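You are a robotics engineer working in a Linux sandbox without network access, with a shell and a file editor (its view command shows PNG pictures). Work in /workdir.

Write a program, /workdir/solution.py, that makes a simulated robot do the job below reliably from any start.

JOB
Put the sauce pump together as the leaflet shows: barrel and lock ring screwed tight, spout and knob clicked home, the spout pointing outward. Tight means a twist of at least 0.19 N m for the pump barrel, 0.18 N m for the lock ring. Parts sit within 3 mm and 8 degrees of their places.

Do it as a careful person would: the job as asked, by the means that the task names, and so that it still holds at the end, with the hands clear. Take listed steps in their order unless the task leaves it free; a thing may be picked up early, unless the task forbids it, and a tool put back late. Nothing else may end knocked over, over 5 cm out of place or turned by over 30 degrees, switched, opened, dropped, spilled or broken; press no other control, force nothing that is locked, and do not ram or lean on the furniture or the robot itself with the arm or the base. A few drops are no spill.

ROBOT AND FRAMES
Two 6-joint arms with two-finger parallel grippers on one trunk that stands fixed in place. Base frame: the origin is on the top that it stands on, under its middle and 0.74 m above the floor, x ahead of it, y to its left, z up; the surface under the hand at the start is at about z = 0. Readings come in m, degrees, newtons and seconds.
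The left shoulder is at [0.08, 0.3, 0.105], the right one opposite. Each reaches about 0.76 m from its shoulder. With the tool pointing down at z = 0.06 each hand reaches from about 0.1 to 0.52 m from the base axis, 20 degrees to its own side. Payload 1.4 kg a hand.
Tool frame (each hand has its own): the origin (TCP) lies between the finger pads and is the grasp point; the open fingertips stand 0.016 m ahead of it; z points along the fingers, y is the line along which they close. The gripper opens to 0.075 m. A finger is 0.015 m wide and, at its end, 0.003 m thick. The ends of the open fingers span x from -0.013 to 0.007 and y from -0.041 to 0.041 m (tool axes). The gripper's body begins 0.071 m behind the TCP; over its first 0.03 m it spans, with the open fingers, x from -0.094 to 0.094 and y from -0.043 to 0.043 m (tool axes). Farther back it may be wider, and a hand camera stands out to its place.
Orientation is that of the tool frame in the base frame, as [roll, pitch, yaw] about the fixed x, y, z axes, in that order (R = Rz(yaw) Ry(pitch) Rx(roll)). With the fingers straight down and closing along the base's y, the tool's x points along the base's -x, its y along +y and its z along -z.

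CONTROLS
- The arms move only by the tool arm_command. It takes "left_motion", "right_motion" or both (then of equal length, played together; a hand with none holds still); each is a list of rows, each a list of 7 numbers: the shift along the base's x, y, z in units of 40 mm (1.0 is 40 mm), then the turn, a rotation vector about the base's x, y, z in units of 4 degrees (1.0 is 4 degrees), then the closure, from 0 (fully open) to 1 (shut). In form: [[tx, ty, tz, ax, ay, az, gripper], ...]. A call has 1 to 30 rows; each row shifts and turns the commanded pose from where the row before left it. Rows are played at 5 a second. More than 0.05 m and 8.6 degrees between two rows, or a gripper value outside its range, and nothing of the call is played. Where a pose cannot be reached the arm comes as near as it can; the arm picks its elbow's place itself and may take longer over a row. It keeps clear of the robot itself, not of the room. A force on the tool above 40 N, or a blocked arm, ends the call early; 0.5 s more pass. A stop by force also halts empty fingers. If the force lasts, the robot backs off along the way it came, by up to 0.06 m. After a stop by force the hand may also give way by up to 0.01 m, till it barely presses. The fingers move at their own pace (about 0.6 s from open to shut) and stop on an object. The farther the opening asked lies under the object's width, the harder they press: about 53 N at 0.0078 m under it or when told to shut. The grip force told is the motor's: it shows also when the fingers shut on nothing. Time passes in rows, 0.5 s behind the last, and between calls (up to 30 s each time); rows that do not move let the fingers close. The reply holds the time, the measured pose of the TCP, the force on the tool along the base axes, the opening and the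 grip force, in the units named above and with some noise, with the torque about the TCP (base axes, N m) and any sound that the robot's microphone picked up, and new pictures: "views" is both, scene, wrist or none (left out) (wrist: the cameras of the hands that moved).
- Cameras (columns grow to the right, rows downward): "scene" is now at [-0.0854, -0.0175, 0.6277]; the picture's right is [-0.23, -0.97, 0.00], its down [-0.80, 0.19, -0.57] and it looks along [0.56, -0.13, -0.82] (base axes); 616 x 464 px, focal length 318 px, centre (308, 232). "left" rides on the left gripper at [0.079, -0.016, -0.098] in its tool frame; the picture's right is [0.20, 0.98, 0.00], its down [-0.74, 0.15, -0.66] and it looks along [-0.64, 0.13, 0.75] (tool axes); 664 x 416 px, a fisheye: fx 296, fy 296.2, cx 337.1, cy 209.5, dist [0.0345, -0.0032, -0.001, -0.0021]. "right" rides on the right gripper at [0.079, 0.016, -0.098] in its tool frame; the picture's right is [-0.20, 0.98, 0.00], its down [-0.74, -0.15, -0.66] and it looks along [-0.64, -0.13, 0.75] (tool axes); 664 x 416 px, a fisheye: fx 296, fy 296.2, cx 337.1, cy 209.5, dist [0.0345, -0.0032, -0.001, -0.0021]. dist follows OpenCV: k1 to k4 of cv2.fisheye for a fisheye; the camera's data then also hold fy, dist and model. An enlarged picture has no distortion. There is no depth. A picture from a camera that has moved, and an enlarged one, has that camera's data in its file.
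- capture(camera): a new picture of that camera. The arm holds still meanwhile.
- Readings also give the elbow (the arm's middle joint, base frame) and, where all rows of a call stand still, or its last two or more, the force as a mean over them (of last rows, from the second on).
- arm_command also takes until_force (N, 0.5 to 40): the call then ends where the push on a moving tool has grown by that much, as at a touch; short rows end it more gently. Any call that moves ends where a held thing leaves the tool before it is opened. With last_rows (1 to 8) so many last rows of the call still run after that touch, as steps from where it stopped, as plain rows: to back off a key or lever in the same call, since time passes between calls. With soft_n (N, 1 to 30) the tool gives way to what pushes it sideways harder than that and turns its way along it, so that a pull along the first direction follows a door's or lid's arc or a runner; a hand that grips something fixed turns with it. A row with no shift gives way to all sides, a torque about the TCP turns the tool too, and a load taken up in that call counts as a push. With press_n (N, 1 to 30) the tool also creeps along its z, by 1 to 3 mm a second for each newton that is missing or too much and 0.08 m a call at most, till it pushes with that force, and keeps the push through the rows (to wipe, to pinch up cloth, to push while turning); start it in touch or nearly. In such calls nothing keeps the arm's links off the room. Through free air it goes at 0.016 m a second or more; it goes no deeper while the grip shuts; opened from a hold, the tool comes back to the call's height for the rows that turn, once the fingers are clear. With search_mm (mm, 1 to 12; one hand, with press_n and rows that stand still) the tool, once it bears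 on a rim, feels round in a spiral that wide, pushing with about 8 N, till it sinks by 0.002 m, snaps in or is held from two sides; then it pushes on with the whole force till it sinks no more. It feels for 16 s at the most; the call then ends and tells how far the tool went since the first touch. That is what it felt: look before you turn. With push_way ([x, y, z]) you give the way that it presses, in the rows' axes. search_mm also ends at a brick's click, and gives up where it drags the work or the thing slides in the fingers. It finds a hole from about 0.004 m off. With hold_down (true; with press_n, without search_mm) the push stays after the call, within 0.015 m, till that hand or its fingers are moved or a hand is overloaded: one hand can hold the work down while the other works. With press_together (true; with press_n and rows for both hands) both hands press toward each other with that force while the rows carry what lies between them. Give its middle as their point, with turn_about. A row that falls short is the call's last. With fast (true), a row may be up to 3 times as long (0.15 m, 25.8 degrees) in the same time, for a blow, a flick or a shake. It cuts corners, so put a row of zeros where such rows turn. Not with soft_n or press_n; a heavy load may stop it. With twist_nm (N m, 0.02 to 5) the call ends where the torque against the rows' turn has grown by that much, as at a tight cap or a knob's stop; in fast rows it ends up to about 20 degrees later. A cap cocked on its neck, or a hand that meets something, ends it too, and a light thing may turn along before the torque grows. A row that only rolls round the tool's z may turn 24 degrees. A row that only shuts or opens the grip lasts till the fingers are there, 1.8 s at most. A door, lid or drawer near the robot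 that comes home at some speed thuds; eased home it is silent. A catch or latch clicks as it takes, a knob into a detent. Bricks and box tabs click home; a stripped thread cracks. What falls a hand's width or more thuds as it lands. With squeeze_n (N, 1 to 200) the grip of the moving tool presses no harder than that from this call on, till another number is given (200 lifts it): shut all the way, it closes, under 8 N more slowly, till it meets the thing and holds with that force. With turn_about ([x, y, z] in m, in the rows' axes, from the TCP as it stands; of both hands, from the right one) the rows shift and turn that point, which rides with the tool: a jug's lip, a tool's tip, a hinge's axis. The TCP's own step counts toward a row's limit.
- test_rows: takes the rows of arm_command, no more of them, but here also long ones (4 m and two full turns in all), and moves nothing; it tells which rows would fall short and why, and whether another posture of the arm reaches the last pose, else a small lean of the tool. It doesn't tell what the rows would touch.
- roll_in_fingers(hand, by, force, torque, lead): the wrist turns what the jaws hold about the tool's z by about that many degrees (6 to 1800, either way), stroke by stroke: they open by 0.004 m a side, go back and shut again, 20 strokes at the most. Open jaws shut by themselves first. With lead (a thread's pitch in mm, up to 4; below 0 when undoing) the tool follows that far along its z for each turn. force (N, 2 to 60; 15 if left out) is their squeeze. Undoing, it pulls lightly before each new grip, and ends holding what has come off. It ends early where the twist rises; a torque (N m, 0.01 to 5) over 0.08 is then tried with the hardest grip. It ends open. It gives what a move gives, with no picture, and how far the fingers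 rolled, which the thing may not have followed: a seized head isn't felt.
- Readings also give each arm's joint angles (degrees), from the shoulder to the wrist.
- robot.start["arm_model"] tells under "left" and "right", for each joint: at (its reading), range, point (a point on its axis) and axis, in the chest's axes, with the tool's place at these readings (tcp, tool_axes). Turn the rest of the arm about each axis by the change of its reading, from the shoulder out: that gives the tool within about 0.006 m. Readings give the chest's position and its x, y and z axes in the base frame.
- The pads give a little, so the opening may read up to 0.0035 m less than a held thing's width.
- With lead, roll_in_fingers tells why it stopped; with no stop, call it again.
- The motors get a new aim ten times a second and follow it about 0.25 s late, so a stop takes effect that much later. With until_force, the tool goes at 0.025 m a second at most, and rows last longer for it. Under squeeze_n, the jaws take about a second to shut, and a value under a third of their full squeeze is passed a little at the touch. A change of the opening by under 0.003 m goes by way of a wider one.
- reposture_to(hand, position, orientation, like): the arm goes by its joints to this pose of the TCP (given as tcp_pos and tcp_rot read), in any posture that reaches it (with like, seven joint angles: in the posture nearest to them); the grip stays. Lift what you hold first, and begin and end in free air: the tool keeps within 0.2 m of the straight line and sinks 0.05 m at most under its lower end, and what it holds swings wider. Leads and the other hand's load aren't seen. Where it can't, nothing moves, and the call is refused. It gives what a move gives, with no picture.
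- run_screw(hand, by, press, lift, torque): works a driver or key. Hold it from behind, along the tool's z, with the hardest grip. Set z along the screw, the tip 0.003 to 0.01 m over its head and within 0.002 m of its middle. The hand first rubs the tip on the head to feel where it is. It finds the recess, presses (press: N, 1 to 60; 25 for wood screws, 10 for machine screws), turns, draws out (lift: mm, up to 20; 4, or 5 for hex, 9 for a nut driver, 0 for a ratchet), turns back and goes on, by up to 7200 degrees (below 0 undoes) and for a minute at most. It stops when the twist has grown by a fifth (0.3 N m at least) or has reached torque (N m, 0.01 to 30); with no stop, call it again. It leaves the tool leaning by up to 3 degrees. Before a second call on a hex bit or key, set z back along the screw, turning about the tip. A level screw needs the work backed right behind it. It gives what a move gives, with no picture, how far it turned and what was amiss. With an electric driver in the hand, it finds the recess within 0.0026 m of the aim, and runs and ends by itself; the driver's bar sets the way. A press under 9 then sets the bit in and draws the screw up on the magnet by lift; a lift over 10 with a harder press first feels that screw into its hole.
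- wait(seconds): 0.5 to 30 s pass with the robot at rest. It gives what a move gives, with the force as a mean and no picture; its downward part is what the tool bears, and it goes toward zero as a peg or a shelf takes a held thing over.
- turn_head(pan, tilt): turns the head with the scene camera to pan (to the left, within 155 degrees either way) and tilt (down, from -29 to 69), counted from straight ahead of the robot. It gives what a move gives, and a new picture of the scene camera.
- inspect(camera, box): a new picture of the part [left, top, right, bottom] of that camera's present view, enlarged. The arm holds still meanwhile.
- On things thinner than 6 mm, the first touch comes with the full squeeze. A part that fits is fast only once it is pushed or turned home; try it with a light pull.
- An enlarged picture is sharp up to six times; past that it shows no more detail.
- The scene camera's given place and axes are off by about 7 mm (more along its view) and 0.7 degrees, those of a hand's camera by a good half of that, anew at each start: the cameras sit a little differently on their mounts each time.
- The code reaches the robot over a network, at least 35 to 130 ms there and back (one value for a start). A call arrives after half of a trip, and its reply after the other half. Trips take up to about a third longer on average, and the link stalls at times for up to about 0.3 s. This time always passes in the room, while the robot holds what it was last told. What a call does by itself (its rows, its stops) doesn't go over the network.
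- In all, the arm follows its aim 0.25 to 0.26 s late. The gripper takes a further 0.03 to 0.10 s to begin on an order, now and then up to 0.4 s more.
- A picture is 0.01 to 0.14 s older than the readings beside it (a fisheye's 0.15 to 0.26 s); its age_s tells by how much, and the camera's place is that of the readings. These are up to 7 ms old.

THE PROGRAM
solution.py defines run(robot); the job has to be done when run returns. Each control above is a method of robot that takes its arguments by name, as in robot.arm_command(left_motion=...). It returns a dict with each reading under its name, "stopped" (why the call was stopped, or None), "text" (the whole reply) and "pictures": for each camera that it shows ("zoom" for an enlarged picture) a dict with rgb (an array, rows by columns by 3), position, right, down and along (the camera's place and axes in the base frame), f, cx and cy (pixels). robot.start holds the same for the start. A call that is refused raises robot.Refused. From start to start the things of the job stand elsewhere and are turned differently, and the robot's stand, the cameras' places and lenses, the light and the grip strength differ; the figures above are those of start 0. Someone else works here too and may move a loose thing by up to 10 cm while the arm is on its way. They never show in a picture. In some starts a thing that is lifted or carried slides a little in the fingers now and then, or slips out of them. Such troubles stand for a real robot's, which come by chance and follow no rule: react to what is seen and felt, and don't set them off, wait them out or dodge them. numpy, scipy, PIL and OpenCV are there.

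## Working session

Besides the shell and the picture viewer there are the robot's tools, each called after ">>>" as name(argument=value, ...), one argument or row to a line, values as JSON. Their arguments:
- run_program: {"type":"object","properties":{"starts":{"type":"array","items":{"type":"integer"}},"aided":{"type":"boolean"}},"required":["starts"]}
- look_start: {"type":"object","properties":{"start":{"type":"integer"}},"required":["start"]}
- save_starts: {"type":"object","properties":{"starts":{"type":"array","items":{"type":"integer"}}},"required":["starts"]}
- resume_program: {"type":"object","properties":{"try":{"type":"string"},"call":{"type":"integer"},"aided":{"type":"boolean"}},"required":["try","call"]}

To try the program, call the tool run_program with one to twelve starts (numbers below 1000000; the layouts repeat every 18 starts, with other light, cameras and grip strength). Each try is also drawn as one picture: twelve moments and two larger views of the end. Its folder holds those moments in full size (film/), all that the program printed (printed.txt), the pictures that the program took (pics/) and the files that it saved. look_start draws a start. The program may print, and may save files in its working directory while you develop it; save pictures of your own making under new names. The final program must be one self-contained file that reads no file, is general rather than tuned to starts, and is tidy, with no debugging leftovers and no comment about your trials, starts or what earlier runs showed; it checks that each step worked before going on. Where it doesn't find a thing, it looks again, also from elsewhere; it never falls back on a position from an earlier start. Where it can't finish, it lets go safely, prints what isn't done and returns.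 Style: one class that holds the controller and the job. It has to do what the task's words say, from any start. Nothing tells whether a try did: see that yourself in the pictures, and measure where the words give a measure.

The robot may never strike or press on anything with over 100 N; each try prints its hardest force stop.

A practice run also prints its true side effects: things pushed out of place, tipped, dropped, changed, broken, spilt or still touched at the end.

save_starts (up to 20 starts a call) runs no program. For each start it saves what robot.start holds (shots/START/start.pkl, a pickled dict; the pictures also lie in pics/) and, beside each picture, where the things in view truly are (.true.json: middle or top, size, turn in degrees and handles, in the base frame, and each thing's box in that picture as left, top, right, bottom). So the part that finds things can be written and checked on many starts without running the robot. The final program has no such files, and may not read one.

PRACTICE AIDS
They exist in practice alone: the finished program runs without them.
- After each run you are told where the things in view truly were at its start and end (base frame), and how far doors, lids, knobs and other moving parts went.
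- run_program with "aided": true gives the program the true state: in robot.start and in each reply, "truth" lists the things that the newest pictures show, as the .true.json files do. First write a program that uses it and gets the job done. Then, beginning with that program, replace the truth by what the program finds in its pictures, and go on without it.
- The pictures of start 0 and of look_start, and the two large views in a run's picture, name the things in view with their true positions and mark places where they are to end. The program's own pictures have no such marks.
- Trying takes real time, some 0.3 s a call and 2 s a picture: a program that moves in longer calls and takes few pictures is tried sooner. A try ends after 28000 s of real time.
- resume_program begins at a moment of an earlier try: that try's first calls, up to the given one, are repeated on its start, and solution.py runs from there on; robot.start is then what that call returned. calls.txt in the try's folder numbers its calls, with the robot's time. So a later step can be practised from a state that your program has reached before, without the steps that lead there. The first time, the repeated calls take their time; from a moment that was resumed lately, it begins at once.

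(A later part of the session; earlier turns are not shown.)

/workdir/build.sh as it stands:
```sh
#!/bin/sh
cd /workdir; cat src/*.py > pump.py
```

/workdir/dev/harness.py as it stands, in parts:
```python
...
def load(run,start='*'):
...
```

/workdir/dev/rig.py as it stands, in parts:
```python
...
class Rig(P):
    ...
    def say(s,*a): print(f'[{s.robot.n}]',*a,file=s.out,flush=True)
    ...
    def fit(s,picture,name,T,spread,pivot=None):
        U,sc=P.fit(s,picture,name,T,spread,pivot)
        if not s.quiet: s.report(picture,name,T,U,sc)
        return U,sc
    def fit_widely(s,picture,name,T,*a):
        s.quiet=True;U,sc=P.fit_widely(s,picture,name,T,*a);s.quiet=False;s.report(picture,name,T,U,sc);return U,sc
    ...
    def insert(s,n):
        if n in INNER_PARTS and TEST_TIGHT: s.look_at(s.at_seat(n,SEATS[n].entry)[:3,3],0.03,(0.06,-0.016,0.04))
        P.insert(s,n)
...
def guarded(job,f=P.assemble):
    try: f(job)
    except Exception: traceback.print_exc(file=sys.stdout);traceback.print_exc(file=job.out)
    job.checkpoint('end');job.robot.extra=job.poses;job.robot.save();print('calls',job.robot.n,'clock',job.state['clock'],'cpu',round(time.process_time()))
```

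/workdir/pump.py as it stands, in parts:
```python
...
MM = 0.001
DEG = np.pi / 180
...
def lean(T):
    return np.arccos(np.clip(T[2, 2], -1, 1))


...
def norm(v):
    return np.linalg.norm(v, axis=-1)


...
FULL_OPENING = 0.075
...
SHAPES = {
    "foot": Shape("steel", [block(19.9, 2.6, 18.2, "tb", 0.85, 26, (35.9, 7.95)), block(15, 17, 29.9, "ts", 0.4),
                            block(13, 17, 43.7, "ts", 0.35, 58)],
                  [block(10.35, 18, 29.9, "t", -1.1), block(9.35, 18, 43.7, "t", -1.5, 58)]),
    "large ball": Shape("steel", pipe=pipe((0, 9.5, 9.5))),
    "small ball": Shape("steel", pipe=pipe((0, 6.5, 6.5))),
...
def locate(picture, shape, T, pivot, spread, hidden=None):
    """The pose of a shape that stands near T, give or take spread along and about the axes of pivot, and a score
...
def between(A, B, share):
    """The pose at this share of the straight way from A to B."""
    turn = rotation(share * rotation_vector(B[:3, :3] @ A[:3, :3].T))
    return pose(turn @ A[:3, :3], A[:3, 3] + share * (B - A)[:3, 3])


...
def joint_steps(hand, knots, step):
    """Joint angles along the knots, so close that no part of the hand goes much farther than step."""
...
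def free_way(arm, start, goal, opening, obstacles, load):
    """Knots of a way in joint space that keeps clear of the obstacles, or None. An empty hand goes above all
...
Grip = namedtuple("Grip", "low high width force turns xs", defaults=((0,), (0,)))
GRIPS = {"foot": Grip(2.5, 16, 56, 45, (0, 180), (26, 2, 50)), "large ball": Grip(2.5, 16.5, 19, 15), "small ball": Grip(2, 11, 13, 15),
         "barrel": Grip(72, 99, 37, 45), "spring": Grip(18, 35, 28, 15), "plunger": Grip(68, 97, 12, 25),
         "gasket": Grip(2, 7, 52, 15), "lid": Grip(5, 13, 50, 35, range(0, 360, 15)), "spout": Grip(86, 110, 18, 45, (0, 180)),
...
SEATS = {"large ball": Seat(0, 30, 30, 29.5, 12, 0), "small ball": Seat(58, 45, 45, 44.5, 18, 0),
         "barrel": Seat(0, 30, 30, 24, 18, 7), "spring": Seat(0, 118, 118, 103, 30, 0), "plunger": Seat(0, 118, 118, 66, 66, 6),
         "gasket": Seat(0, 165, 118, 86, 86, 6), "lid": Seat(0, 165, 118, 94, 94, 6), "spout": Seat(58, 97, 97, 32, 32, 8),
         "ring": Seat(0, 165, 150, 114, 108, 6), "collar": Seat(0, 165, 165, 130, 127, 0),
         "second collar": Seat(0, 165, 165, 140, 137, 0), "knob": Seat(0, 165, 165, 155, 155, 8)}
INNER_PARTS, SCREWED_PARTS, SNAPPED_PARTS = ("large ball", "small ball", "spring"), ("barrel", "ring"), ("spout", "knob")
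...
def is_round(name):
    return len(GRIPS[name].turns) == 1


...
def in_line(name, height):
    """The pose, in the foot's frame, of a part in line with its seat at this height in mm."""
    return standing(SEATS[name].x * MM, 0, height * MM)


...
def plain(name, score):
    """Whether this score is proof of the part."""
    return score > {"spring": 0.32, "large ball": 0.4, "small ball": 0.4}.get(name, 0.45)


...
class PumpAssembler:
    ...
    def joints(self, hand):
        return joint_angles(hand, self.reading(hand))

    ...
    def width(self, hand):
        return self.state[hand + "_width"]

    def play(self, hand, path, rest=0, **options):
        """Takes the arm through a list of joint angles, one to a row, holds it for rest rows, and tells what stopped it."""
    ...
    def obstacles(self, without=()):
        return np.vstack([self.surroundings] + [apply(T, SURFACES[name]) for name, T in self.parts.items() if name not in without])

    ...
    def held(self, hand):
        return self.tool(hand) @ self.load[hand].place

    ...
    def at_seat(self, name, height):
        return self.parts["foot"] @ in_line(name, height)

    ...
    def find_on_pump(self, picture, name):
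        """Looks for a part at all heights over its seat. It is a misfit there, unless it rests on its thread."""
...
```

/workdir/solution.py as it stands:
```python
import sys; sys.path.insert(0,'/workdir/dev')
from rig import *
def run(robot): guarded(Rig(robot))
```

```bash
cd /workdir && cat src/90_job* dev/rig.py dev/t_absent.py
```

```text
    # ------------------------------------------------------------ the job

    def choose_site(self):
        """The place for the pump that takes the least clearing, and to which the spout can be brought."""
        def effort(site):
            blockers = [name for name, T in self.parts.items() if name not in ("foot", *self.fitted) and hinders(name, T, site)]
            fixed = "stand" in blockers or "spout" in blockers or awkwardness(site) > 1.1
            shift, turn = gap(site, self.parts["foot"])
            return 100 * fixed + len(blockers) + 0.7 * (shift > 0) + (turn / np.pi) ** 2 + 0.8 * awkwardness(site)

        takes = self.approaches("spout", self.parts["spout"], pick_lift("spout"), self.surroundings)
        for site in sorted(SITES + [self.parts["foot"]], key=effort):
            obstacles = np.vstack([self.surroundings, apply(site, built_before("spout"))])
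            if best_way(takes, self.approaches("spout", site @ in_line("spout", SEATS["spout"].let_go), seat_lift("spout"), obstacles)):
                return site
        raise Trouble("there is no place to build the pump")

    def lay_foot(self):
        """Clears a place for the pump and stands the foot there. Once the barrel is in, the pump stays where it is."""
        for name in SEARCH_ORDER:
            if name not in self.parts:
                self.search(name)
        self.site = self.parts["foot"] if "barrel" in self.fitted else self.choose_site()
        stays = self.site is self.parts["foot"]
        due, *later = [name for name in SEATS if name not in self.fitted] or [None]
        for name in later if stays else [due, *later]:
            if name != "spout" and hinders(name, self.parts[name], self.site):
                self.set_aside(name)
        if not stays:
            self.parts = {name: T for name, T in self.parts.items() if name == "foot" or name not in self.fitted}
            self.set_down(*self.fetch("foot", self.site, pick_lift("foot")))
        self.site, self.fitted["foot"] = self.parts["foot"], np.eye(4)
        self.place_pump(self.site)
        self.see_pump()

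    def lies_inside(self, name):
        """Looks into a bore to see whether a ball or the spring lies in it; if not, it counts as lost."""
        for _ in range(3):
            mouth, T = self.at_seat(name, SEATS[name].entry)[:3, 3], self.parts[name]
            picture = self.look_at(mouth, 0.03, (0.052, -0.016, 0.04))
            inside = picture is None or (coils_show(picture, T, self.hiding(INNER_PARTS)) if name == "spring"
                                         else port_is_covered(picture, T, mouth[2] - T[2, 3]))
            self.see_pump()
            if inside:
                return True
        self.lose(name)
        return False

    def find_on_pump(self, picture, name):
        """Looks for a part at all heights over its seat. It is a misfit there, unless it rests on its thread."""
        seat, spread = SEATS[name], (1.2 * MM, 1.2 * MM, 2 * MM, 3 * DEG, 3 * DEG, 0 if is_round(name) else 6 * DEG)
        T, score = max((self.fit_widely(picture, name, self.at_seat(name, height), spread)
                        for height in range(seat.home, seat.clear + 1, 8)), key=lambda fit: fit[1])
        if plain(name, score) and name in SCREWED_PARTS and T[2, 3] < (seat.let_go + 2) * MM and lean(T) < 6 * DEG:
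            self.parts[name], self.fitted[name] = T, in_line(name, T[2, 3] / MM)
        elif plain(name, score):
            self.parts[name], self.misfit = T, name

    def sits_right(self, name):
        """Looks whether a part sits as noted; if not, it counts as lost unless it is seen elsewhere on the pump."""
        if name in INNER_PARTS:
            return self.lies_inside(name)
        spread = (0.3 * MM, 0.3 * MM, 2 * MM, DEG, DEG, 0 if is_round(name) else 2 * DEG)
        height, picture = self.fitted[name][2, 3] / MM, self.see_pump()
        for look in range(3):
            if look:
                picture = self.look_at(self.parts[name][:3, 3], 0.05, (0, 0, 0.09)) or picture
                self.fit_pump(picture, self.parts[name][:3, 3], (MM, MM, 0.3 * MM, 0.1 * DEG, 0.1 * DEG, 0.3 * DEG))
            T, score = self.fit_widely(picture, name, self.parts[name], spread)
            shift, turn = gap(T, self.at_seat(name, height))
            if score > 0.35 and shift < 2.5 * MM and (lean(T) if is_round(name) else turn) < 6 * DEG:
                return True
        if name in SNAPPED_PARTS and "snap" in self.sounds:
            return True
        self.lose(name)
        self.find_on_pump(picture, name)
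        return False

    def install(self, name):
        if name not in self.parts and norm((self.last_seen[name] - self.at_seat(name, 0)[:3, 3])[:2]) < 0.06:
            self.note_fitted(name)      # it may have dropped into place
            self.sits_right(name)
        if self.setbacks:
            self.lay_foot()
        if name not in self.fitted:
            self.insert(name)
        if name in SCREWED_PARTS:
            self.screw(name)
        if not self.sits_right(name):
            raise Trouble(f"the {name} does not sit right")

    def clear_hands(self):
        """Puts back what a hand holds, lets go of all else and parks the arms."""
        for hand in SIDE:
            if self.load[hand]:
                self.withdraw(hand)
                self.set_down(hand, self.load[hand].source)
            elif not self.opening[hand]:
                self.set_opening(hand, self.width(hand) + 0.012)
            self.withdraw(hand)
        for hand in SIDE:
            self.park(hand)

    def start_over(self):
        """Clears the hands and looks at the whole bench anew."""
        self.clear_hands()
        if self.spots is not None:
            picture = mosaic(*self.tiles())
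            if self.fitted:
                self.find_pump(picture)
            self.take_stock(picture)
        if self.fitted:
            self.see_pump()

    def persist(self, step, *arguments):
        """Does a step, starting over after trouble; tells whether it worked."""
        for self.setbacks in range(TRIES):
            try:
                if self.setbacks:
                    self.start_over()
                step(*arguments)
                return True
            except Exception as trouble:
                print(f"Trouble: {trouble}.")
        return False

    def assemble(self):
        steps = [("finding the parts", self.survey)] + [(f"calibrating the {hand} arm", self.calibrate, hand) for hand in SIDE]
        steps += [("placing the foot", self.lay_foot)] + [(f"fitting the {name}", self.install, name) for name in SEATS]
        while steps and self.persist(*steps[0][1:]):
            steps.pop(0)
        undone = [step[0] for step in steps] + ([] if self.persist(self.clear_hands) else ["clearing the hands"])
        print(f"Not done: {', '.join(undone)}." if undone else "The pump is put together.")


def run(robot):
    PumpAssembler(robot).assemble()
"""dev only: logging, checkpoints and resuming"""
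import sys,os,time,glob,pickle,traceback
sys.path[:0]=['/workdir','/workdir/dev']
import pump
from pump import *
from harness import Logged,rundir
np.set_printoptions(precision=2,suppress=True,linewidth=220)
P=PumpAssembler
TEST_TIGHT=False
def overlay(p,shape,T,size=360,label=''):
    eye=p['pose'][:3,3];u=project(p,apply(T,outline(shape,apply(inverse(T),eye))[0]))
    h,w=p['rgb'].shape[:2];v=u.clip(0,[w,h]);c=(v.max(0)+v.min(0))/2;k=max(np.ptp(v,axis=0).max()*0.7,20)
    a=size/2/k;M=np.array([[a,0,size/2-(c[0]-.5)*a-.5],[0,a,size/2-(c[1]-.5)*a-.5]])
    im=cv2.warpAffine(p['rgb'],M,(size,size),flags=cv2.INTER_CUBIC).clip(0,255).astype(np.uint8)
    for v in (u-c)*a+size/2-.5: cv2.circle(im,tuple(int(x*16) for x in np.clip(v,-99,999)),14,(0,255,255),-1,cv2.LINE_AA,4)
    cv2.putText(im,label,(3,14),0,.45,(255,255,0),1,cv2.LINE_AA)
    return im
class Rig(P):
    def __init__(s,robot,resume=None):
        s.robot=Logged(robot);P.__init__(s,s.robot);s.out=open('log.txt','w');s.skip=0;s.step=0;s.notes=[];s.quiet=False;s.poses={}
        if resume:
            d=rundir(resume[0],resume[2] if len(resume)>2 else '*')
            n,state,lens=pickle.load(open(f'{d}/cp_{resume[1]}.pkl','rb'))
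            s.__dict__.update(state);s.robot.n=n;s.skip,s.step=s.step,0
            drift=max(norm(np.array(robot.start[h+'_tcp_pos'])-s.state[h+'_tcp_pos']) for h in SIDE)
            s.state=robot.start;s.robot.start=dict(robot.start,pictures=lens);print('resumed at',n,'drift',drift)
    def say(s,*a): print(f'[{s.robot.n}]',*a,file=s.out,flush=True)
    def checkpoint(s,name):
        st={k:v for k,v in s.__dict__.items() if k not in('robot','out','poses','seen')};st['state']={k:v for k,v in s.state.items() if k!='pictures'}
        lens={c:dict(p,rgb=np.zeros(np.shape(p['rgb'])[:2],bool)) for c,p in s.robot.start['pictures'].items()}
        pickle.dump((s.robot.n,st,lens),open(f'cp_{name}.pkl','wb'));s.say(f'## checkpoint {name} clock {s.state["clock"]} cpu {time.process_time():.0f}')
    def persist(s,step,*a):
        if s.step>=s.skip:
            s.checkpoint('_'.join([step.__name__,*a]).replace('install_','').replace(' ','_'))
            def logged(*a):
                try: step(*a)
                except Trouble as t:
                    s.say('TROUBLE',t,[f.name for f in traceback.extract_tb(t.__traceback__)][1:]);raise
                except Exception: s.say('CRASH');traceback.print_exc(file=sys.stdout);traceback.print_exc(file=s.out);raise
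            ok=P.persist(s,logged,*a)
        else: ok=True
        s.step+=1;return ok
    def call(s,name,**k):
        r=P.call(s,name,**k)
        if r.get('pictures') and 'truth' in r: s.seen=r['truth']
        if r.get('stopped') or r.get('heard') or 'search_mm' in k:
            s.say('   !',{a:b for a,b in k.items() if 'motion' not in a},[l[:150] for l in r['text'].split('\n') if not l.startswith(('left_','right_','clock','chest','head','truth'))])
        return r
    def picture(s,camera,box=None):
        p=P.picture(s,camera,box);p['n']=s.robot.n
        s.poses[s.robot.n]=dict(pose=p['pose'],parts=dict(s.parts),fitted=dict(s.fitted),site=s.site,load=dict(s.load),tools={h:s.tool(h) for h in SIDE},widths={h:s.width(h) for h in SIDE})
        return p
    def show(s,h,label=''):
        st=s.state;s.say(label,f'p {s.tool(h)[:3,3]*1e3} F {st.get(h+"_mean force",st[h+"_force"])} M {st[h+"_moment"]} w {st[h+"_width"]*1e3:.1f}')
    def report(s,picture,name,T,U,sc):
        s.say(f'  fit {name} {sc:.2f} at {U[:3,3]*1e3} d {(U-T)[:3,3]*1e3} w {rotation_vector(U[:3,:3]@T[:3,:3].T)/DEG}')
        cv2.imwrite(f'fit_{s.robot.n:04d}_{name.replace(" ","_")}.jpg',overlay(picture,SHAPES[name],U,label=f'{s.robot.n} {name} {sc:.2f}')[...,::-1])
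    def fit(s,picture,name,T,spread,pivot=None):
        U,sc=P.fit(s,picture,name,T,spread,pivot)
        if not s.quiet: s.report(picture,name,T,U,sc)
        return U,sc
    def fit_widely(s,picture,name,T,*a):
        s.quiet=True;U,sc=P.fit_widely(s,picture,name,T,*a);s.quiet=False;s.report(picture,name,T,U,sc);return U,sc
    def fit_pump(s,picture,focus,spread):
        real=pump.locate
        def spy(picture,solids,T,*a):
            U,sc=real(picture,solids,T,*a)
            s.say(f'  pump {sc:.2f} at {U[:3,3]*1e3} {heading(U)/DEG:.1f} d {(apply(U@inverse(T),focus)-focus)*1e3} w {rotation_vector(U[:3,:3]@T[:3,:3].T)/DEG}')
            im=picture['rgb'].clip(0,255).astype(np.uint8)[...,::-1].copy()
            dots=[(seen_outline(picture,solids,U,s.hiding(s.fitted))[0],(255,255,0))]+[(seen_outline(picture,SHAPES[l.name],s.held(h),s.hiding([l.name]))[0],(0,255,0)) for h,l in s.load.items() if l]
            for pts,c in dots:
                for v in project(picture,pts)-.5: cv2.circle(im,tuple(int(x*16) for x in v),14,c,-1,cv2.LINE_AA,4)
            cv2.putText(im,f'{s.robot.n} {sc:.2f}',(3,18),0,.6,(0,255,255),1,cv2.LINE_AA);cv2.imwrite(f'pump_{s.robot.n:04d}.jpg',im)
            return U,sc
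        pump.locate=spy
        try: return P.fit_pump(s,picture,focus,spread)
        finally: pump.locate=real
    def find(s,picture,name,spots):
        real=pump.find_resting
        def spy(*a):
            t=time.process_time();T,sc=real(*a);s.say(f'  find {name}{" fallen" if len(a)>4 else ""} {sc:.2f}','' if T is None else f'{T[:2,3]*1e3} {heading(footing(T))/DEG:.0f} {time.process_time()-t:.1f}s')
            if len(a)>4 and T is not None: cv2.imwrite(f'fallen_{s.robot.n:04d}_{name.replace(" ","_")}.jpg',overlay(picture,SHAPES[name],T,label=f'{s.robot.n} {name} {sc:.2f}')[...,::-1])
            return T,sc
        pump.find_resting=spy
        try: return P.find(s,picture,name,spots)
        finally: pump.find_resting=real
    def pick(s,h,n,a):
        s.say(f'PICK {n} {h} tilt {180-lean(a.tool)/DEG:.0f} merit {a.merit:.1f} at {a.place[:2,3]*1e3}');P.pick(s,h,n,a)
    def hover_load(s,h,a):
        s.say(f'BRING merit {a.merit:.1f} to {a.place[:3,3]*1e3} q {joints_for(s.arms[h],a.tool)/DEG}');P.hover_load(s,h,a)
    def set_down(s,h,a):
        s.say(f'SETDOWN merit {a.merit:.1f} to {a.place[:3,3]*1e3} tilt {180-lean(a.tool)/DEG:.0f} q {joints_for(s.arms[h],a.tool)/DEG}');P.set_down(s,h,a)
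    def lower(s,h,route,force,feel):
        n=s.load[h].name;s.say(f'  aligned {(s.held(h)-route[0])[:3,3]*1e3} lean {lean(s.held(h))/DEG:.1f}');ok=P.lower(s,h,route,force,feel)
        s.show(h,f'LOWER {n} {ok} {(s.held(h)-route[-1])[:3,3]*1e3} {s.sounds}');return ok
    def turn(s,h,axis,angle,step,**o):
        t=P.turn(s,h,axis,angle,step,**o)
        if o: s.show(h,f'STROKE {h} {t/DEG:.0f} of {angle/DEG:.0f} tilt {180-lean(s.tool(h))/DEG:.0f}')
        return t
    def rel(s,n):
        t={x['name']:x for x in getattr(s,'seen',[])};k={'ring':'lock ring','barrel':'pump barrel'}[n]
        return f"rel {(t[k]['yaw']-t['valve foot']['yaw'])%360} foot {t['valve foot']['yaw']}" if k in t and 'valve foot' in t else '?'
    def regrip(s,h,n,turn,tilt):
        P.regrip(s,h,n,turn,tilt);s.say(f'  REGRIP height {s.fitted[n][2,3]*1e3:.1f} {s.rel(n)}');s.last=(h,turn,tilt)
    def screw(s,n):
        P.screw(s,n)
        if not TEST_TIGHT: return
        h,turn,tilt=s.last;s.regrip(h,n,turn,tilt);axis=s.parts[n][:3,3]
        s.play(h,[],rest=4,press_n=30,push_way=DOWN);s.turn(h,axis,-45*DEG,2*DEG,press_n=30,push_way=DOWN,twist_nm=0.52)
        s.set_opening(h,GRIPS[n].width*MM+SCREW_SPARE);s.withdraw(h);s.view_work(h,axis,s.pump_points());s.say('  AFTER',s.rel(n));s.fitted[n]=in_line(n,SEATS[n].home)
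    def insert(s,n):
        if n in INNER_PARTS and TEST_TIGHT: s.look_at(s.at_seat(n,SEATS[n].entry)[:3,3],0.03,(0.06,-0.016,0.04))
        P.insert(s,n)
    def look_at(s,spot,radius,aim):
        p=P.look_at(s,spot,radius,aim);s.say(f'  LOOK {spot*1e3} {radius}',None if p is None else f'from {(p["pose"][:3,3]-spot)*1e3}');return p
    def sits_right(s,n):
        try: ok=P.sits_right(s,n);s.say('  SITS',n,ok);return ok
        finally: s.truth({'ring':'lock','second collar':'collar'}.get(n,n),'foot')
    def start_over(s):
        try: P.start_over(s)
        except Trouble as t: s.say('TROUBLE in start_over',t,[f.name for f in traceback.extract_tb(t.__traceback__)][1:]);raise
        except Exception: s.say('CRASH');traceback.print_exc(file=sys.stdout);traceback.print_exc(file=s.out);raise
    def truth(s,*names):
        if 'truth' not in s.state: return
        s.picture('scene')
        s.say('  T:',' | '.join(f"{t['name']} {np.array(t['centre'])*1e3} y{t['yaw']} t{t['tilt']} z{np.array(t['foot_top_z'])*1e3}" for t in s.state.get('truth',[]) if any(n in t['name'] for n in names)))
def guarded(job,f=P.assemble):
    try: f(job)
    except Exception: traceback.print_exc(file=sys.stdout);traceback.print_exc(file=job.out)
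    job.checkpoint('end');job.robot.extra=job.poses;job.robot.save();print('calls',job.robot.n,'clock',job.state['clock'],'cpu',round(time.process_time()))
"""scores of a part at its seat when it is there and when it is not"""
import sys,re,glob,collections
sys.path[:0]=['/workdir','/workdir/dev']
from pump import *
from harness import *
np.set_printoptions(precision=2,suppress=True,linewidth=220)
out=collections.defaultdict(lambda:([],[],[]))
names=[n for n in SEATS if n not in INNER_PARTS]
for st in map(int,sys.argv[2:]):
    L=load(int(sys.argv[1]),st);cps={m[2]:int(m[1]) for m in re.finditer(r'\[(\d+)\] ## checkpoint (\S+)',open(L['dir']+'/log.txt').read())}
    order=list(cps)
    for n in names:
        k=n.replace(' ','_')
        if k not in cps or order[order.index(k)+1]=='clear_hands' and n!='knob': continue
        for j,call in enumerate((cps[k],cps[order[order.index(k)+1]])):
            es=[e for e in L['log'] if e['n']<=call and e['name']=='inspect' and e['args']['camera']=='scene']
            e=es[-1];x=L['extra'][e['n']];p=dict(picture(L,e),pose=x['pose'])
            solids=[(SHAPES[a],T) for a,T in x['parts'].items() if a!=n];hid=lambda q:distance_to(solids,q)
            sp=np.array((0.3*MM,0.3*MM,2*MM,DEG,DEG,0 if is_round(n) else 2*DEG))
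            T0=x['parts']['foot']@in_line(n,SEATS[n].home if j or n not in SCREWED_PARTS else SEATS[n].let_go)
            fits=[locate(p,SHAPES[n],T0,T0,sp*t,hid) for t in (1,3.5)];T,sc=fits[fits[1][1]>fits[0][1]+.05]
            out[n][j].append(sc if gap(T,T0)[0]<2.5*MM else -sc)
            if not j:
                sp=np.array((1.2*MM,1.2*MM,2*MM,3*DEG,3*DEG,0 if is_round(n) else 6*DEG))
                out[n][2].append(max(locate(p,SHAPES[n],T,T,sp*t,hid)[1] for t in (1,3.5) for T in [x['parts']['foot']@in_line(n,h) for h in range(SEATS[n].home,SEATS[n].clear+1,8)]))
for n,v in out.items(): print(n,'absent',np.array(v[0]),'present',np.array(v[1]),'absent-any',np.array(v[2]))
```

```bash
cd /workdir && sed -i 's/fits\[fits\[1\]\[1\]>fits\[0\]\[1\]+.05\]/fits[int(fits[1][1]>fits[0][1]+.05)]/' dev/t_absent.py && time python3 dev/t_absent.py 39 101 102 103 106 107 110 2>&1 | head -30
```

```text
barrel absent [-0.2   0.02  0.04 -0.13 -0.09 -0.3 ] present [0.66 0.64 0.64 0.67 0.68 0.7 ] absent-any [0.28 0.24 0.22 0.22 0.26 0.3 ]
plunger absent [-0.06 -0.15 -0.17 -0.22 -0.05  0.05] present [0.66 0.72 0.67 0.77 0.69 0.77] absent-any [0.44 0.37 0.36 0.34 0.34 0.38]
gasket absent [ 0.42 -0.38 -0.4  -0.34 -0.34 -0.3 ] present [0.77 0.81 0.79 0.84 0.83 0.78] absent-any [0.48 0.41 0.42 0.44 0.44 0.37]
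lid absent [-0.21 -0.17 -0.19 -0.24 -0.24 -0.21] present [0.79 0.87 0.88 0.87 0.88 0.83] absent-any [0.25 0.22 0.22 0.26 0.22 0.24]
spout absent [ 0.19 -0.21 -0.18 -0.14 -0.16  0.13] present [0.7  0.8  0.74 0.76 0.72 0.77] absent-any [0.27 0.34 0.52 0.24 0.48 0.58]
ring absent [-0.45 -0.41 -0.33 -0.35 -0.35 -0.44] present [0.54 0.56 0.49 0.48 0.53 0.55] absent-any [0.47 0.43 0.44 0.45 0.4  0.47]
collar absent [-0.28 -0.28 -0.27 -0.29 -0.31 -0.3 ] present [0.87 0.83 0.87 0.87 0.81 0.88] absent-any [0.3  0.31 0.29 0.3  0.31 0.3 ]
second collar absent [-0.87 -0.85 -0.84 -0.85 -0.8  -0.87] present [0.76 0.74 0.74 0.76 0.75 0.73] absent-any [0.88 0.85 0.87 0.87 0.84 0.88]
knob absent [-0.29 -0.21 -0.25 -0.25 -0.23 -0.28] present [0.79 0.75 0.75 0.77 0.75 0.79] absent-any [0.39 0.32 0.34 0.33 0.29 0.3 ]
real	2m24.006s
user	2m21.682s
sys	0m7.433s
```

```bash
cd /workdir && cat dev/ed.py && cat dev/fake.py && cat dev/harness.py | head -80
```

```text
def sub(f,a,b,n=1):
    s=open(f).read();assert s.count(a)==n,(f,a,s.count(a));open(f,'w').write(s.replace(a,b))
def between(f,a,b,new):
    s=open(f).read();i=s.index(a);j=s.index(b,i) if b else len(s);open(f,'w').write(s[:i]+new+s[j:])
G,C2,S,PA,V,P,C,H,F,J=[f'/workdir/src/{n}.py' for n in ('10_geometry','20_calibration','30_shapes','35_parts','40_vision','50_planning','60_controller','70_handling','80_fitting','90_job')]
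"""offline planning test: kinematic stand-in for the robot"""
import sys,time,pickle;sys.path[:0]=['/workdir','/workdir/dev']
from pump import *
np.set_printoptions(precision=2,suppress=True,linewidth=220)
class R: start={'stopped':None};Refused=KeyError
class Fake(PumpAssembler):
    def __init__(s,W,walls,fr):
        PumpAssembler.__init__(s,R);s.q={h:PARKED[h].copy() for h in SIDE};s.parts=dict(W);s.frame=fr;s.log=[];s.rows=0
        s.surroundings=np.vstack([FIXTURE_POINTS,walls,next_kit(fr)]);s.name=None
    def reading(s,h): return link_frames(h,s.q[h])[-1]
    def width(s,h): return s.opening[h] or GRIPS[s.name].width*MM
    def play(s,h,path,rest=0,**o):
        s.rows+=len(path)
        for q in path:
            if joint_room(s.arms[h],q)<-.3*DEG: s.log.append(f'!limit {s.name} {q/DEG}');break
        if path: s.q[h]=path[-1]
        s.state={'stopped':'twist' if 'twist_nm' in o and s.fitted[s.name][2,3]<SEATS[s.name].home*MM+.3*MM else None}
    def measure(s,h,n,T): return T
    def measure_load(s,*a): return True
    def view_work(s,*a): pass
    def fit(s,p,n,T,*a): return T,1
    def fit_pump(s,*a): pass
    def fit_pump(s,*a): s.place_pump(s.site)
    def see_pump(s):
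        for h in SIDE: s.park(h)
        s.place_pump(s.site)
    def close_up(s,h,*a): return h
    def sits_right(s,n): s.see_pump();return True
    def search(s,n):
        s.parts[n]=standing(.45,.25);s.log.append('search '+n)
    def pick(s,h,n,a):
        s.name=n;s.log.append(f'{n[:8]}:{h[0]}{180-lean(a.tool)/DEG:.0f}/{a.merit:.1f}');PumpAssembler.pick(s,h,n,a)
    def hover_load(s,h,a):
        s.log[-1]+=f'>{a.merit:.1f}';PumpAssembler.hover_load(s,h,a)
    def set_down(s,h,a):
        PumpAssembler.set_down(s,h,a);s.log[-1]+=f' ASIDE{a.place[:2,3]}t{180-lean(a.tool)/DEG:.0f}/{a.merit:.1f}'
    def sweep(s,h,n,t):
        r=PumpAssembler.sweep(s,h,n,t);s.best=max(s.best,r[1]);return r
    def screw(s,n):
        s.name=n;s.best=0;PumpAssembler.screw(s,n);s.log.append(f'screw{s.best}')
def test(k,W,walls,fr,arms=None):
    j=Fake(W,walls,fr);t=time.process_time()
    if arms: j.arms=arms;j.surroundings=walls
    try:
        j.lay_foot();j.log.append(f'SITE{j.site[:2,3]}{heading(j.site)/DEG:.0f}')
        for n in SEATS: j.install(n)
    except Trouble as e: j.log.append(f'TROUBLE {e}')
    print(k,f'cpu{time.process_time()-t:.0f} rows{j.rows}',' | '.join(j.log),flush=True)
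if __name__=='__main__':
    from harness import rundir
    for k in sys.argv[1:]:
        if '/' in k:
            st=pickle.load(open(rundir(*map(int,k.split('/')))+'/cp_lay_foot.pkl','rb'))[1];test(k,st['parts'],st['surroundings'],st['frame'],st['arms'])
        else: test(k,*pickle.load(open(f'/workdir/tmp/world{k}.pkl','rb')))
"""dev only: logs calls (without pixels) so that runs can be studied offline"""
import os, pickle, json, glob, numpy as np
class Logged:
    def __init__(s,robot,first=0):
        s._r=robot;s.start=robot.start;s.Refused=robot.Refused;s.log=[];s.n=first;s.tag='';s.extra={}
    def __getattr__(s,name):
        f=getattr(s._r,name)
        def g(**k):
            s.n+=1
            r=f(**k)
            e={a:b for a,b in r.items() if a!='pictures'}
            e['pictures']={c:{a:b for a,b in p.items() if a!='rgb'} for c,p in r.get('pictures',{}).items()}
            s.log.append(dict(n=s.n,name=name,args=k,tag=s.tag,reply=e))
            return r
        return g
    def save(s):
        pickle.dump(dict(log=s.log,extra=s.extra,start={a:b for a,b in s.start.items() if a!='pictures'}),open('log.pkl','wb'))
def rundir(run,start='*'): return glob.glob(f'/workdir/runs/{run:03d}_start{start}')[0]
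def load(run,start='*'):
    L=pickle.load(open(rundir(run,start)+'/log.pkl','rb'));L['dir']=rundir(run,start);state=L['start']
    for e in L['log']:
        if 'clock' in e['reply']: state=e['reply']
        e['state']=state
    fs=sorted((f for f in glob.glob(L['dir']+'/pics/*.png') if not os.path.basename(f).startswith('000_')),key=lambda f:int(os.path.basename(f).split('_')[0]))
    es=[e for e in L['log'] if e['reply']['pictures']]
    if len(fs)!=len(es): print('picture count differs',len(fs),len(es))
    for e,f in zip(es[::-1],fs[::-1]): e['file']=f
    return L
def picture(L,e):
    from PIL import Image
    (c,p),=e['reply']['pictures'].items();p=dict(p)
    p['rgb']=np.array(Image.open(e['file']).convert('RGB')).astype(np.float32)
    return p
def pictures(L,prefix=''):
    return [(e,picture(L,e)) for e in L['log'] if e['reply']['pictures'] and e['tag'].startswith(prefix)]
```

```bash
cd /workdir && python3 - <<'E'
import sys;sys.path.insert(0,'dev');from ed import *
between(J,'    def find_on_pump','    def sits_right','''    def find_on_pump(self, picture, name):
        """Looks for a part at all heights over its seat. It is a misfit there, unless it rests on its thread."""
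        seat, spread = SEATS[name], (1.2 * MM, 1.2 * MM, 2 * MM, 3 * DEG, 3 * DEG, 0 if is_round(name) else 6 * DEG)
        fits = [self.fit_widely(picture, name, self.at_seat(name, height), spread) for height in range(seat.home, seat.clear + 1, 8)]
        T, score = max(fits, key=lambda fit: fit[1] * (fit[0][2, 3] > (seat.home - 3) * MM))
        if not plain(name, score) or T[2, 3] < (seat.home - 3) * MM:
            return
        if name in SCREWED_PARTS and T[2, 3] < (seat.let_go + 2) * MM and lean(T) < 6 * DEG:
            self.parts[name], self.fitted[name] = T, in_line(name, T[2, 3] / MM)
        else:
            self.parts[name], self.misfit = T, name

''')
sub(J,'if score > 0.35 and shift','if score > (0.35 if name in SCREWED_PARTS else 0.52) and shift')
sub(P,'Grip(18, 35, 28, 15)','Grip(18, 35, 28, 25)')
sub('dev/t_absent.py','out[n][2].append(max(locate(p,SHAPES[n],T,T,sp*t,hid)[1] for t','out[n][2].append(max((lambda f:f[1]*(f[0][2,3]>(SEATS[n].home-3)*MM))(locate(p,SHAPES[n],T,T,sp*t,hid)) for t')
E
./build.sh; (python3 dev/t_absent.py 39 101 102 103 106 107 110 > tmp/absent.txt 2>&1 &) ; cat > dev/drops.py <<'E'
import sys; sys.path.insert(0,'/workdir/dev')
from rig import *
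class DropRig(Rig):
    """lets some parts fall on the way, to practise getting them back"""
    WEIGHTS={'barrel':3,'plunger':4,'spout':3,'spring':3,'ring':1,'knob':1,'collar':.7,'second collar':.5,'gasket':.7,'lid':1,'large ball':.7,'small ball':.7}
    COUNT=3
    def plan(s):
        s.luck=np.random.default_rng(int(np.asarray(s.robot.start['pictures']['scene']['rgb'],np.int64).sum()))
        w=np.array(list(s.WEIGHTS.values()));s.todrop=set(s.luck.choice(list(s.WEIGHTS),s.COUNT,False,w/w.sum()).tolist());s.say('PLAN DROP',s.todrop)
    def travel(s,hand,goal):
        l=s.load[hand]
        if not l or l.name not in s.todrop: return Rig.travel(s,hand,goal)
        s.todrop.discard(l.name)
        way=free_way(s.arms[hand],s.joints(hand),goal,s.opening[hand],s.obstacles(),l)
        path=joint_steps(hand,way,0.025);k=int(s.luck.uniform(0,.8)*len(path))
        s.free_level.pop(hand,None)
        if k: s.play(hand,path[:k])
        T=s.held(hand);s.say(f'DROP {l.name} from {T[:3,3]*1e3}')
        s.load[hand]=None;s.opening[hand]=min(s.width(hand)+.012,FULL_OPENING);s.play(hand,path[k:k+3],rest=1)
        s.load[hand]=l;s.opening[hand]=0;s.play(hand,[],rest=3)
        s.say('NOT DROPPED');Rig.travel(s,hand,goal)
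def run(robot):
    j=DropRig(robot);j.plan();guarded(j)
E
cp dev/drops.py solution.py; sleep 150; cat tmp/absent.txt
```

```text
barrel absent [-0.2   0.02  0.04 -0.13 -0.09 -0.3 ] present [0.66 0.64 0.64 0.67 0.68 0.7 ] absent-any [0.22 0.24 0.22 0.22 0.26 0.3 ]
plunger absent [-0.06 -0.15 -0.17 -0.22 -0.05  0.05] present [0.66 0.72 0.67 0.77 0.69 0.77] absent-any [0.44 0.37 0.36 0.34 0.34 0.38]
gasket absent [ 0.42 -0.38 -0.4  -0.34 -0.34 -0.3 ] present [0.77 0.81 0.79 0.84 0.83 0.78] absent-any [0.46 0.38 0.42 0.44 0.44 0.37]
lid absent [-0.21 -0.17 -0.19 -0.24 -0.24 -0.21] present [0.79 0.87 0.88 0.87 0.88 0.83] absent-any [0.25 0.16 0.22 0.26 0.22 0.24]
spout absent [ 0.19 -0.21 -0.18 -0.14 -0.16  0.13] present [0.7  0.8  0.74 0.76 0.72 0.77] absent-any [0.27 0.34 0.52 0.24 0.48 0.58]
ring absent [-0.45 -0.41 -0.33 -0.35 -0.35 -0.44] present [0.54 0.56 0.49 0.48 0.53 0.55] absent-any [0.45 0.43 0.37 0.4  0.38 0.46]
collar absent [-0.28 -0.28 -0.27 -0.29 -0.31 -0.3 ] present [0.87 0.83 0.87 0.87 0.81 0.88] absent-any [0.28 0.26 0.25 0.23 0.23 0.27]
second collar absent [-0.87 -0.85 -0.84 -0.85 -0.8  -0.87] present [0.76 0.74 0.74 0.76 0.75 0.73] absent-any [0.86 0.36 0.38 0.4  0.37 0.83]
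knob absent [-0.29 -0.21 -0.25 -0.25 -0.23 -0.28] present [0.79 0.75 0.75 0.77 0.75 0.79] absent-any [0.   0.06 0.05 0.02 0.03 0.02]
```

```bash
cd /workdir && python3 - <<'E'
import sys;sys.path.insert(0,'dev');from ed import *
between(J,'    def find_on_pump','    def sits_right','''    def find_on_pump(self, picture, name):
        """Looks for a part at all heights over its seat. It is a misfit there, unless it rests on its thread."""
        def possible(T):
            miss = (T - self.at_seat(name, seat.home))[:3, 3]
            return miss[2] > -3 * MM and (name != "second collar" or norm(miss[:2]) < 2.5 * MM)

        seat, spread = SEATS[name], (1.2 * MM, 1.2 * MM, 2 * MM, 3 * DEG, 3 * DEG, 0 if is_round(name) else 6 * DEG)
        fits = [self.fit_widely(picture, name, self.at_seat(name, height), spread) for height in range(seat.home, seat.clear + 1, 8)]
        T, score = max((fit for fit in fits if possible(fit[0])), key=lambda fit: fit[1], default=(None, 0.0))
        if plain(name, score) and name in SCREWED_PARTS and T[2, 3] < (seat.let_go + 2) * MM and lean(T) < 6 * DEG:
            self.parts[name], self.fitted[name] = T, in_line(name, T[2, 3] / MM)
        elif plain(name, score):
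            self.parts[name], self.misfit = T, name

''')
E
./build.sh; python3 dev/fake.py 39/109 | cut -c1-600
```

```text
39/109 cpu30 rows3130 foot:r0/1.8 ASIDE[0.24 0.03]t0/2.7 | foot:l0/2.7 ASIDE[ 0.16 -0.06]t0/2.9 | SITE[ 0.16 -0.06]70 | large ba:r10/3.0>1.7 | small ba:r0/3.0>1.9 | barrel:l10/3.0>2.9 | screw180 | spring:l15/3.0>2.5 | plunger:l20/3.0>2.7 | gasket:l20/2.8>1.9 | lid:l20/2.4>1.7 | spout:r28/3.0>2.9 | ring:r15/2.7>2.0 | screw170 | collar:l20/2.9>2.1 | second c:r20/3.0>2.0 | knob:l20/3.0>2.7
```

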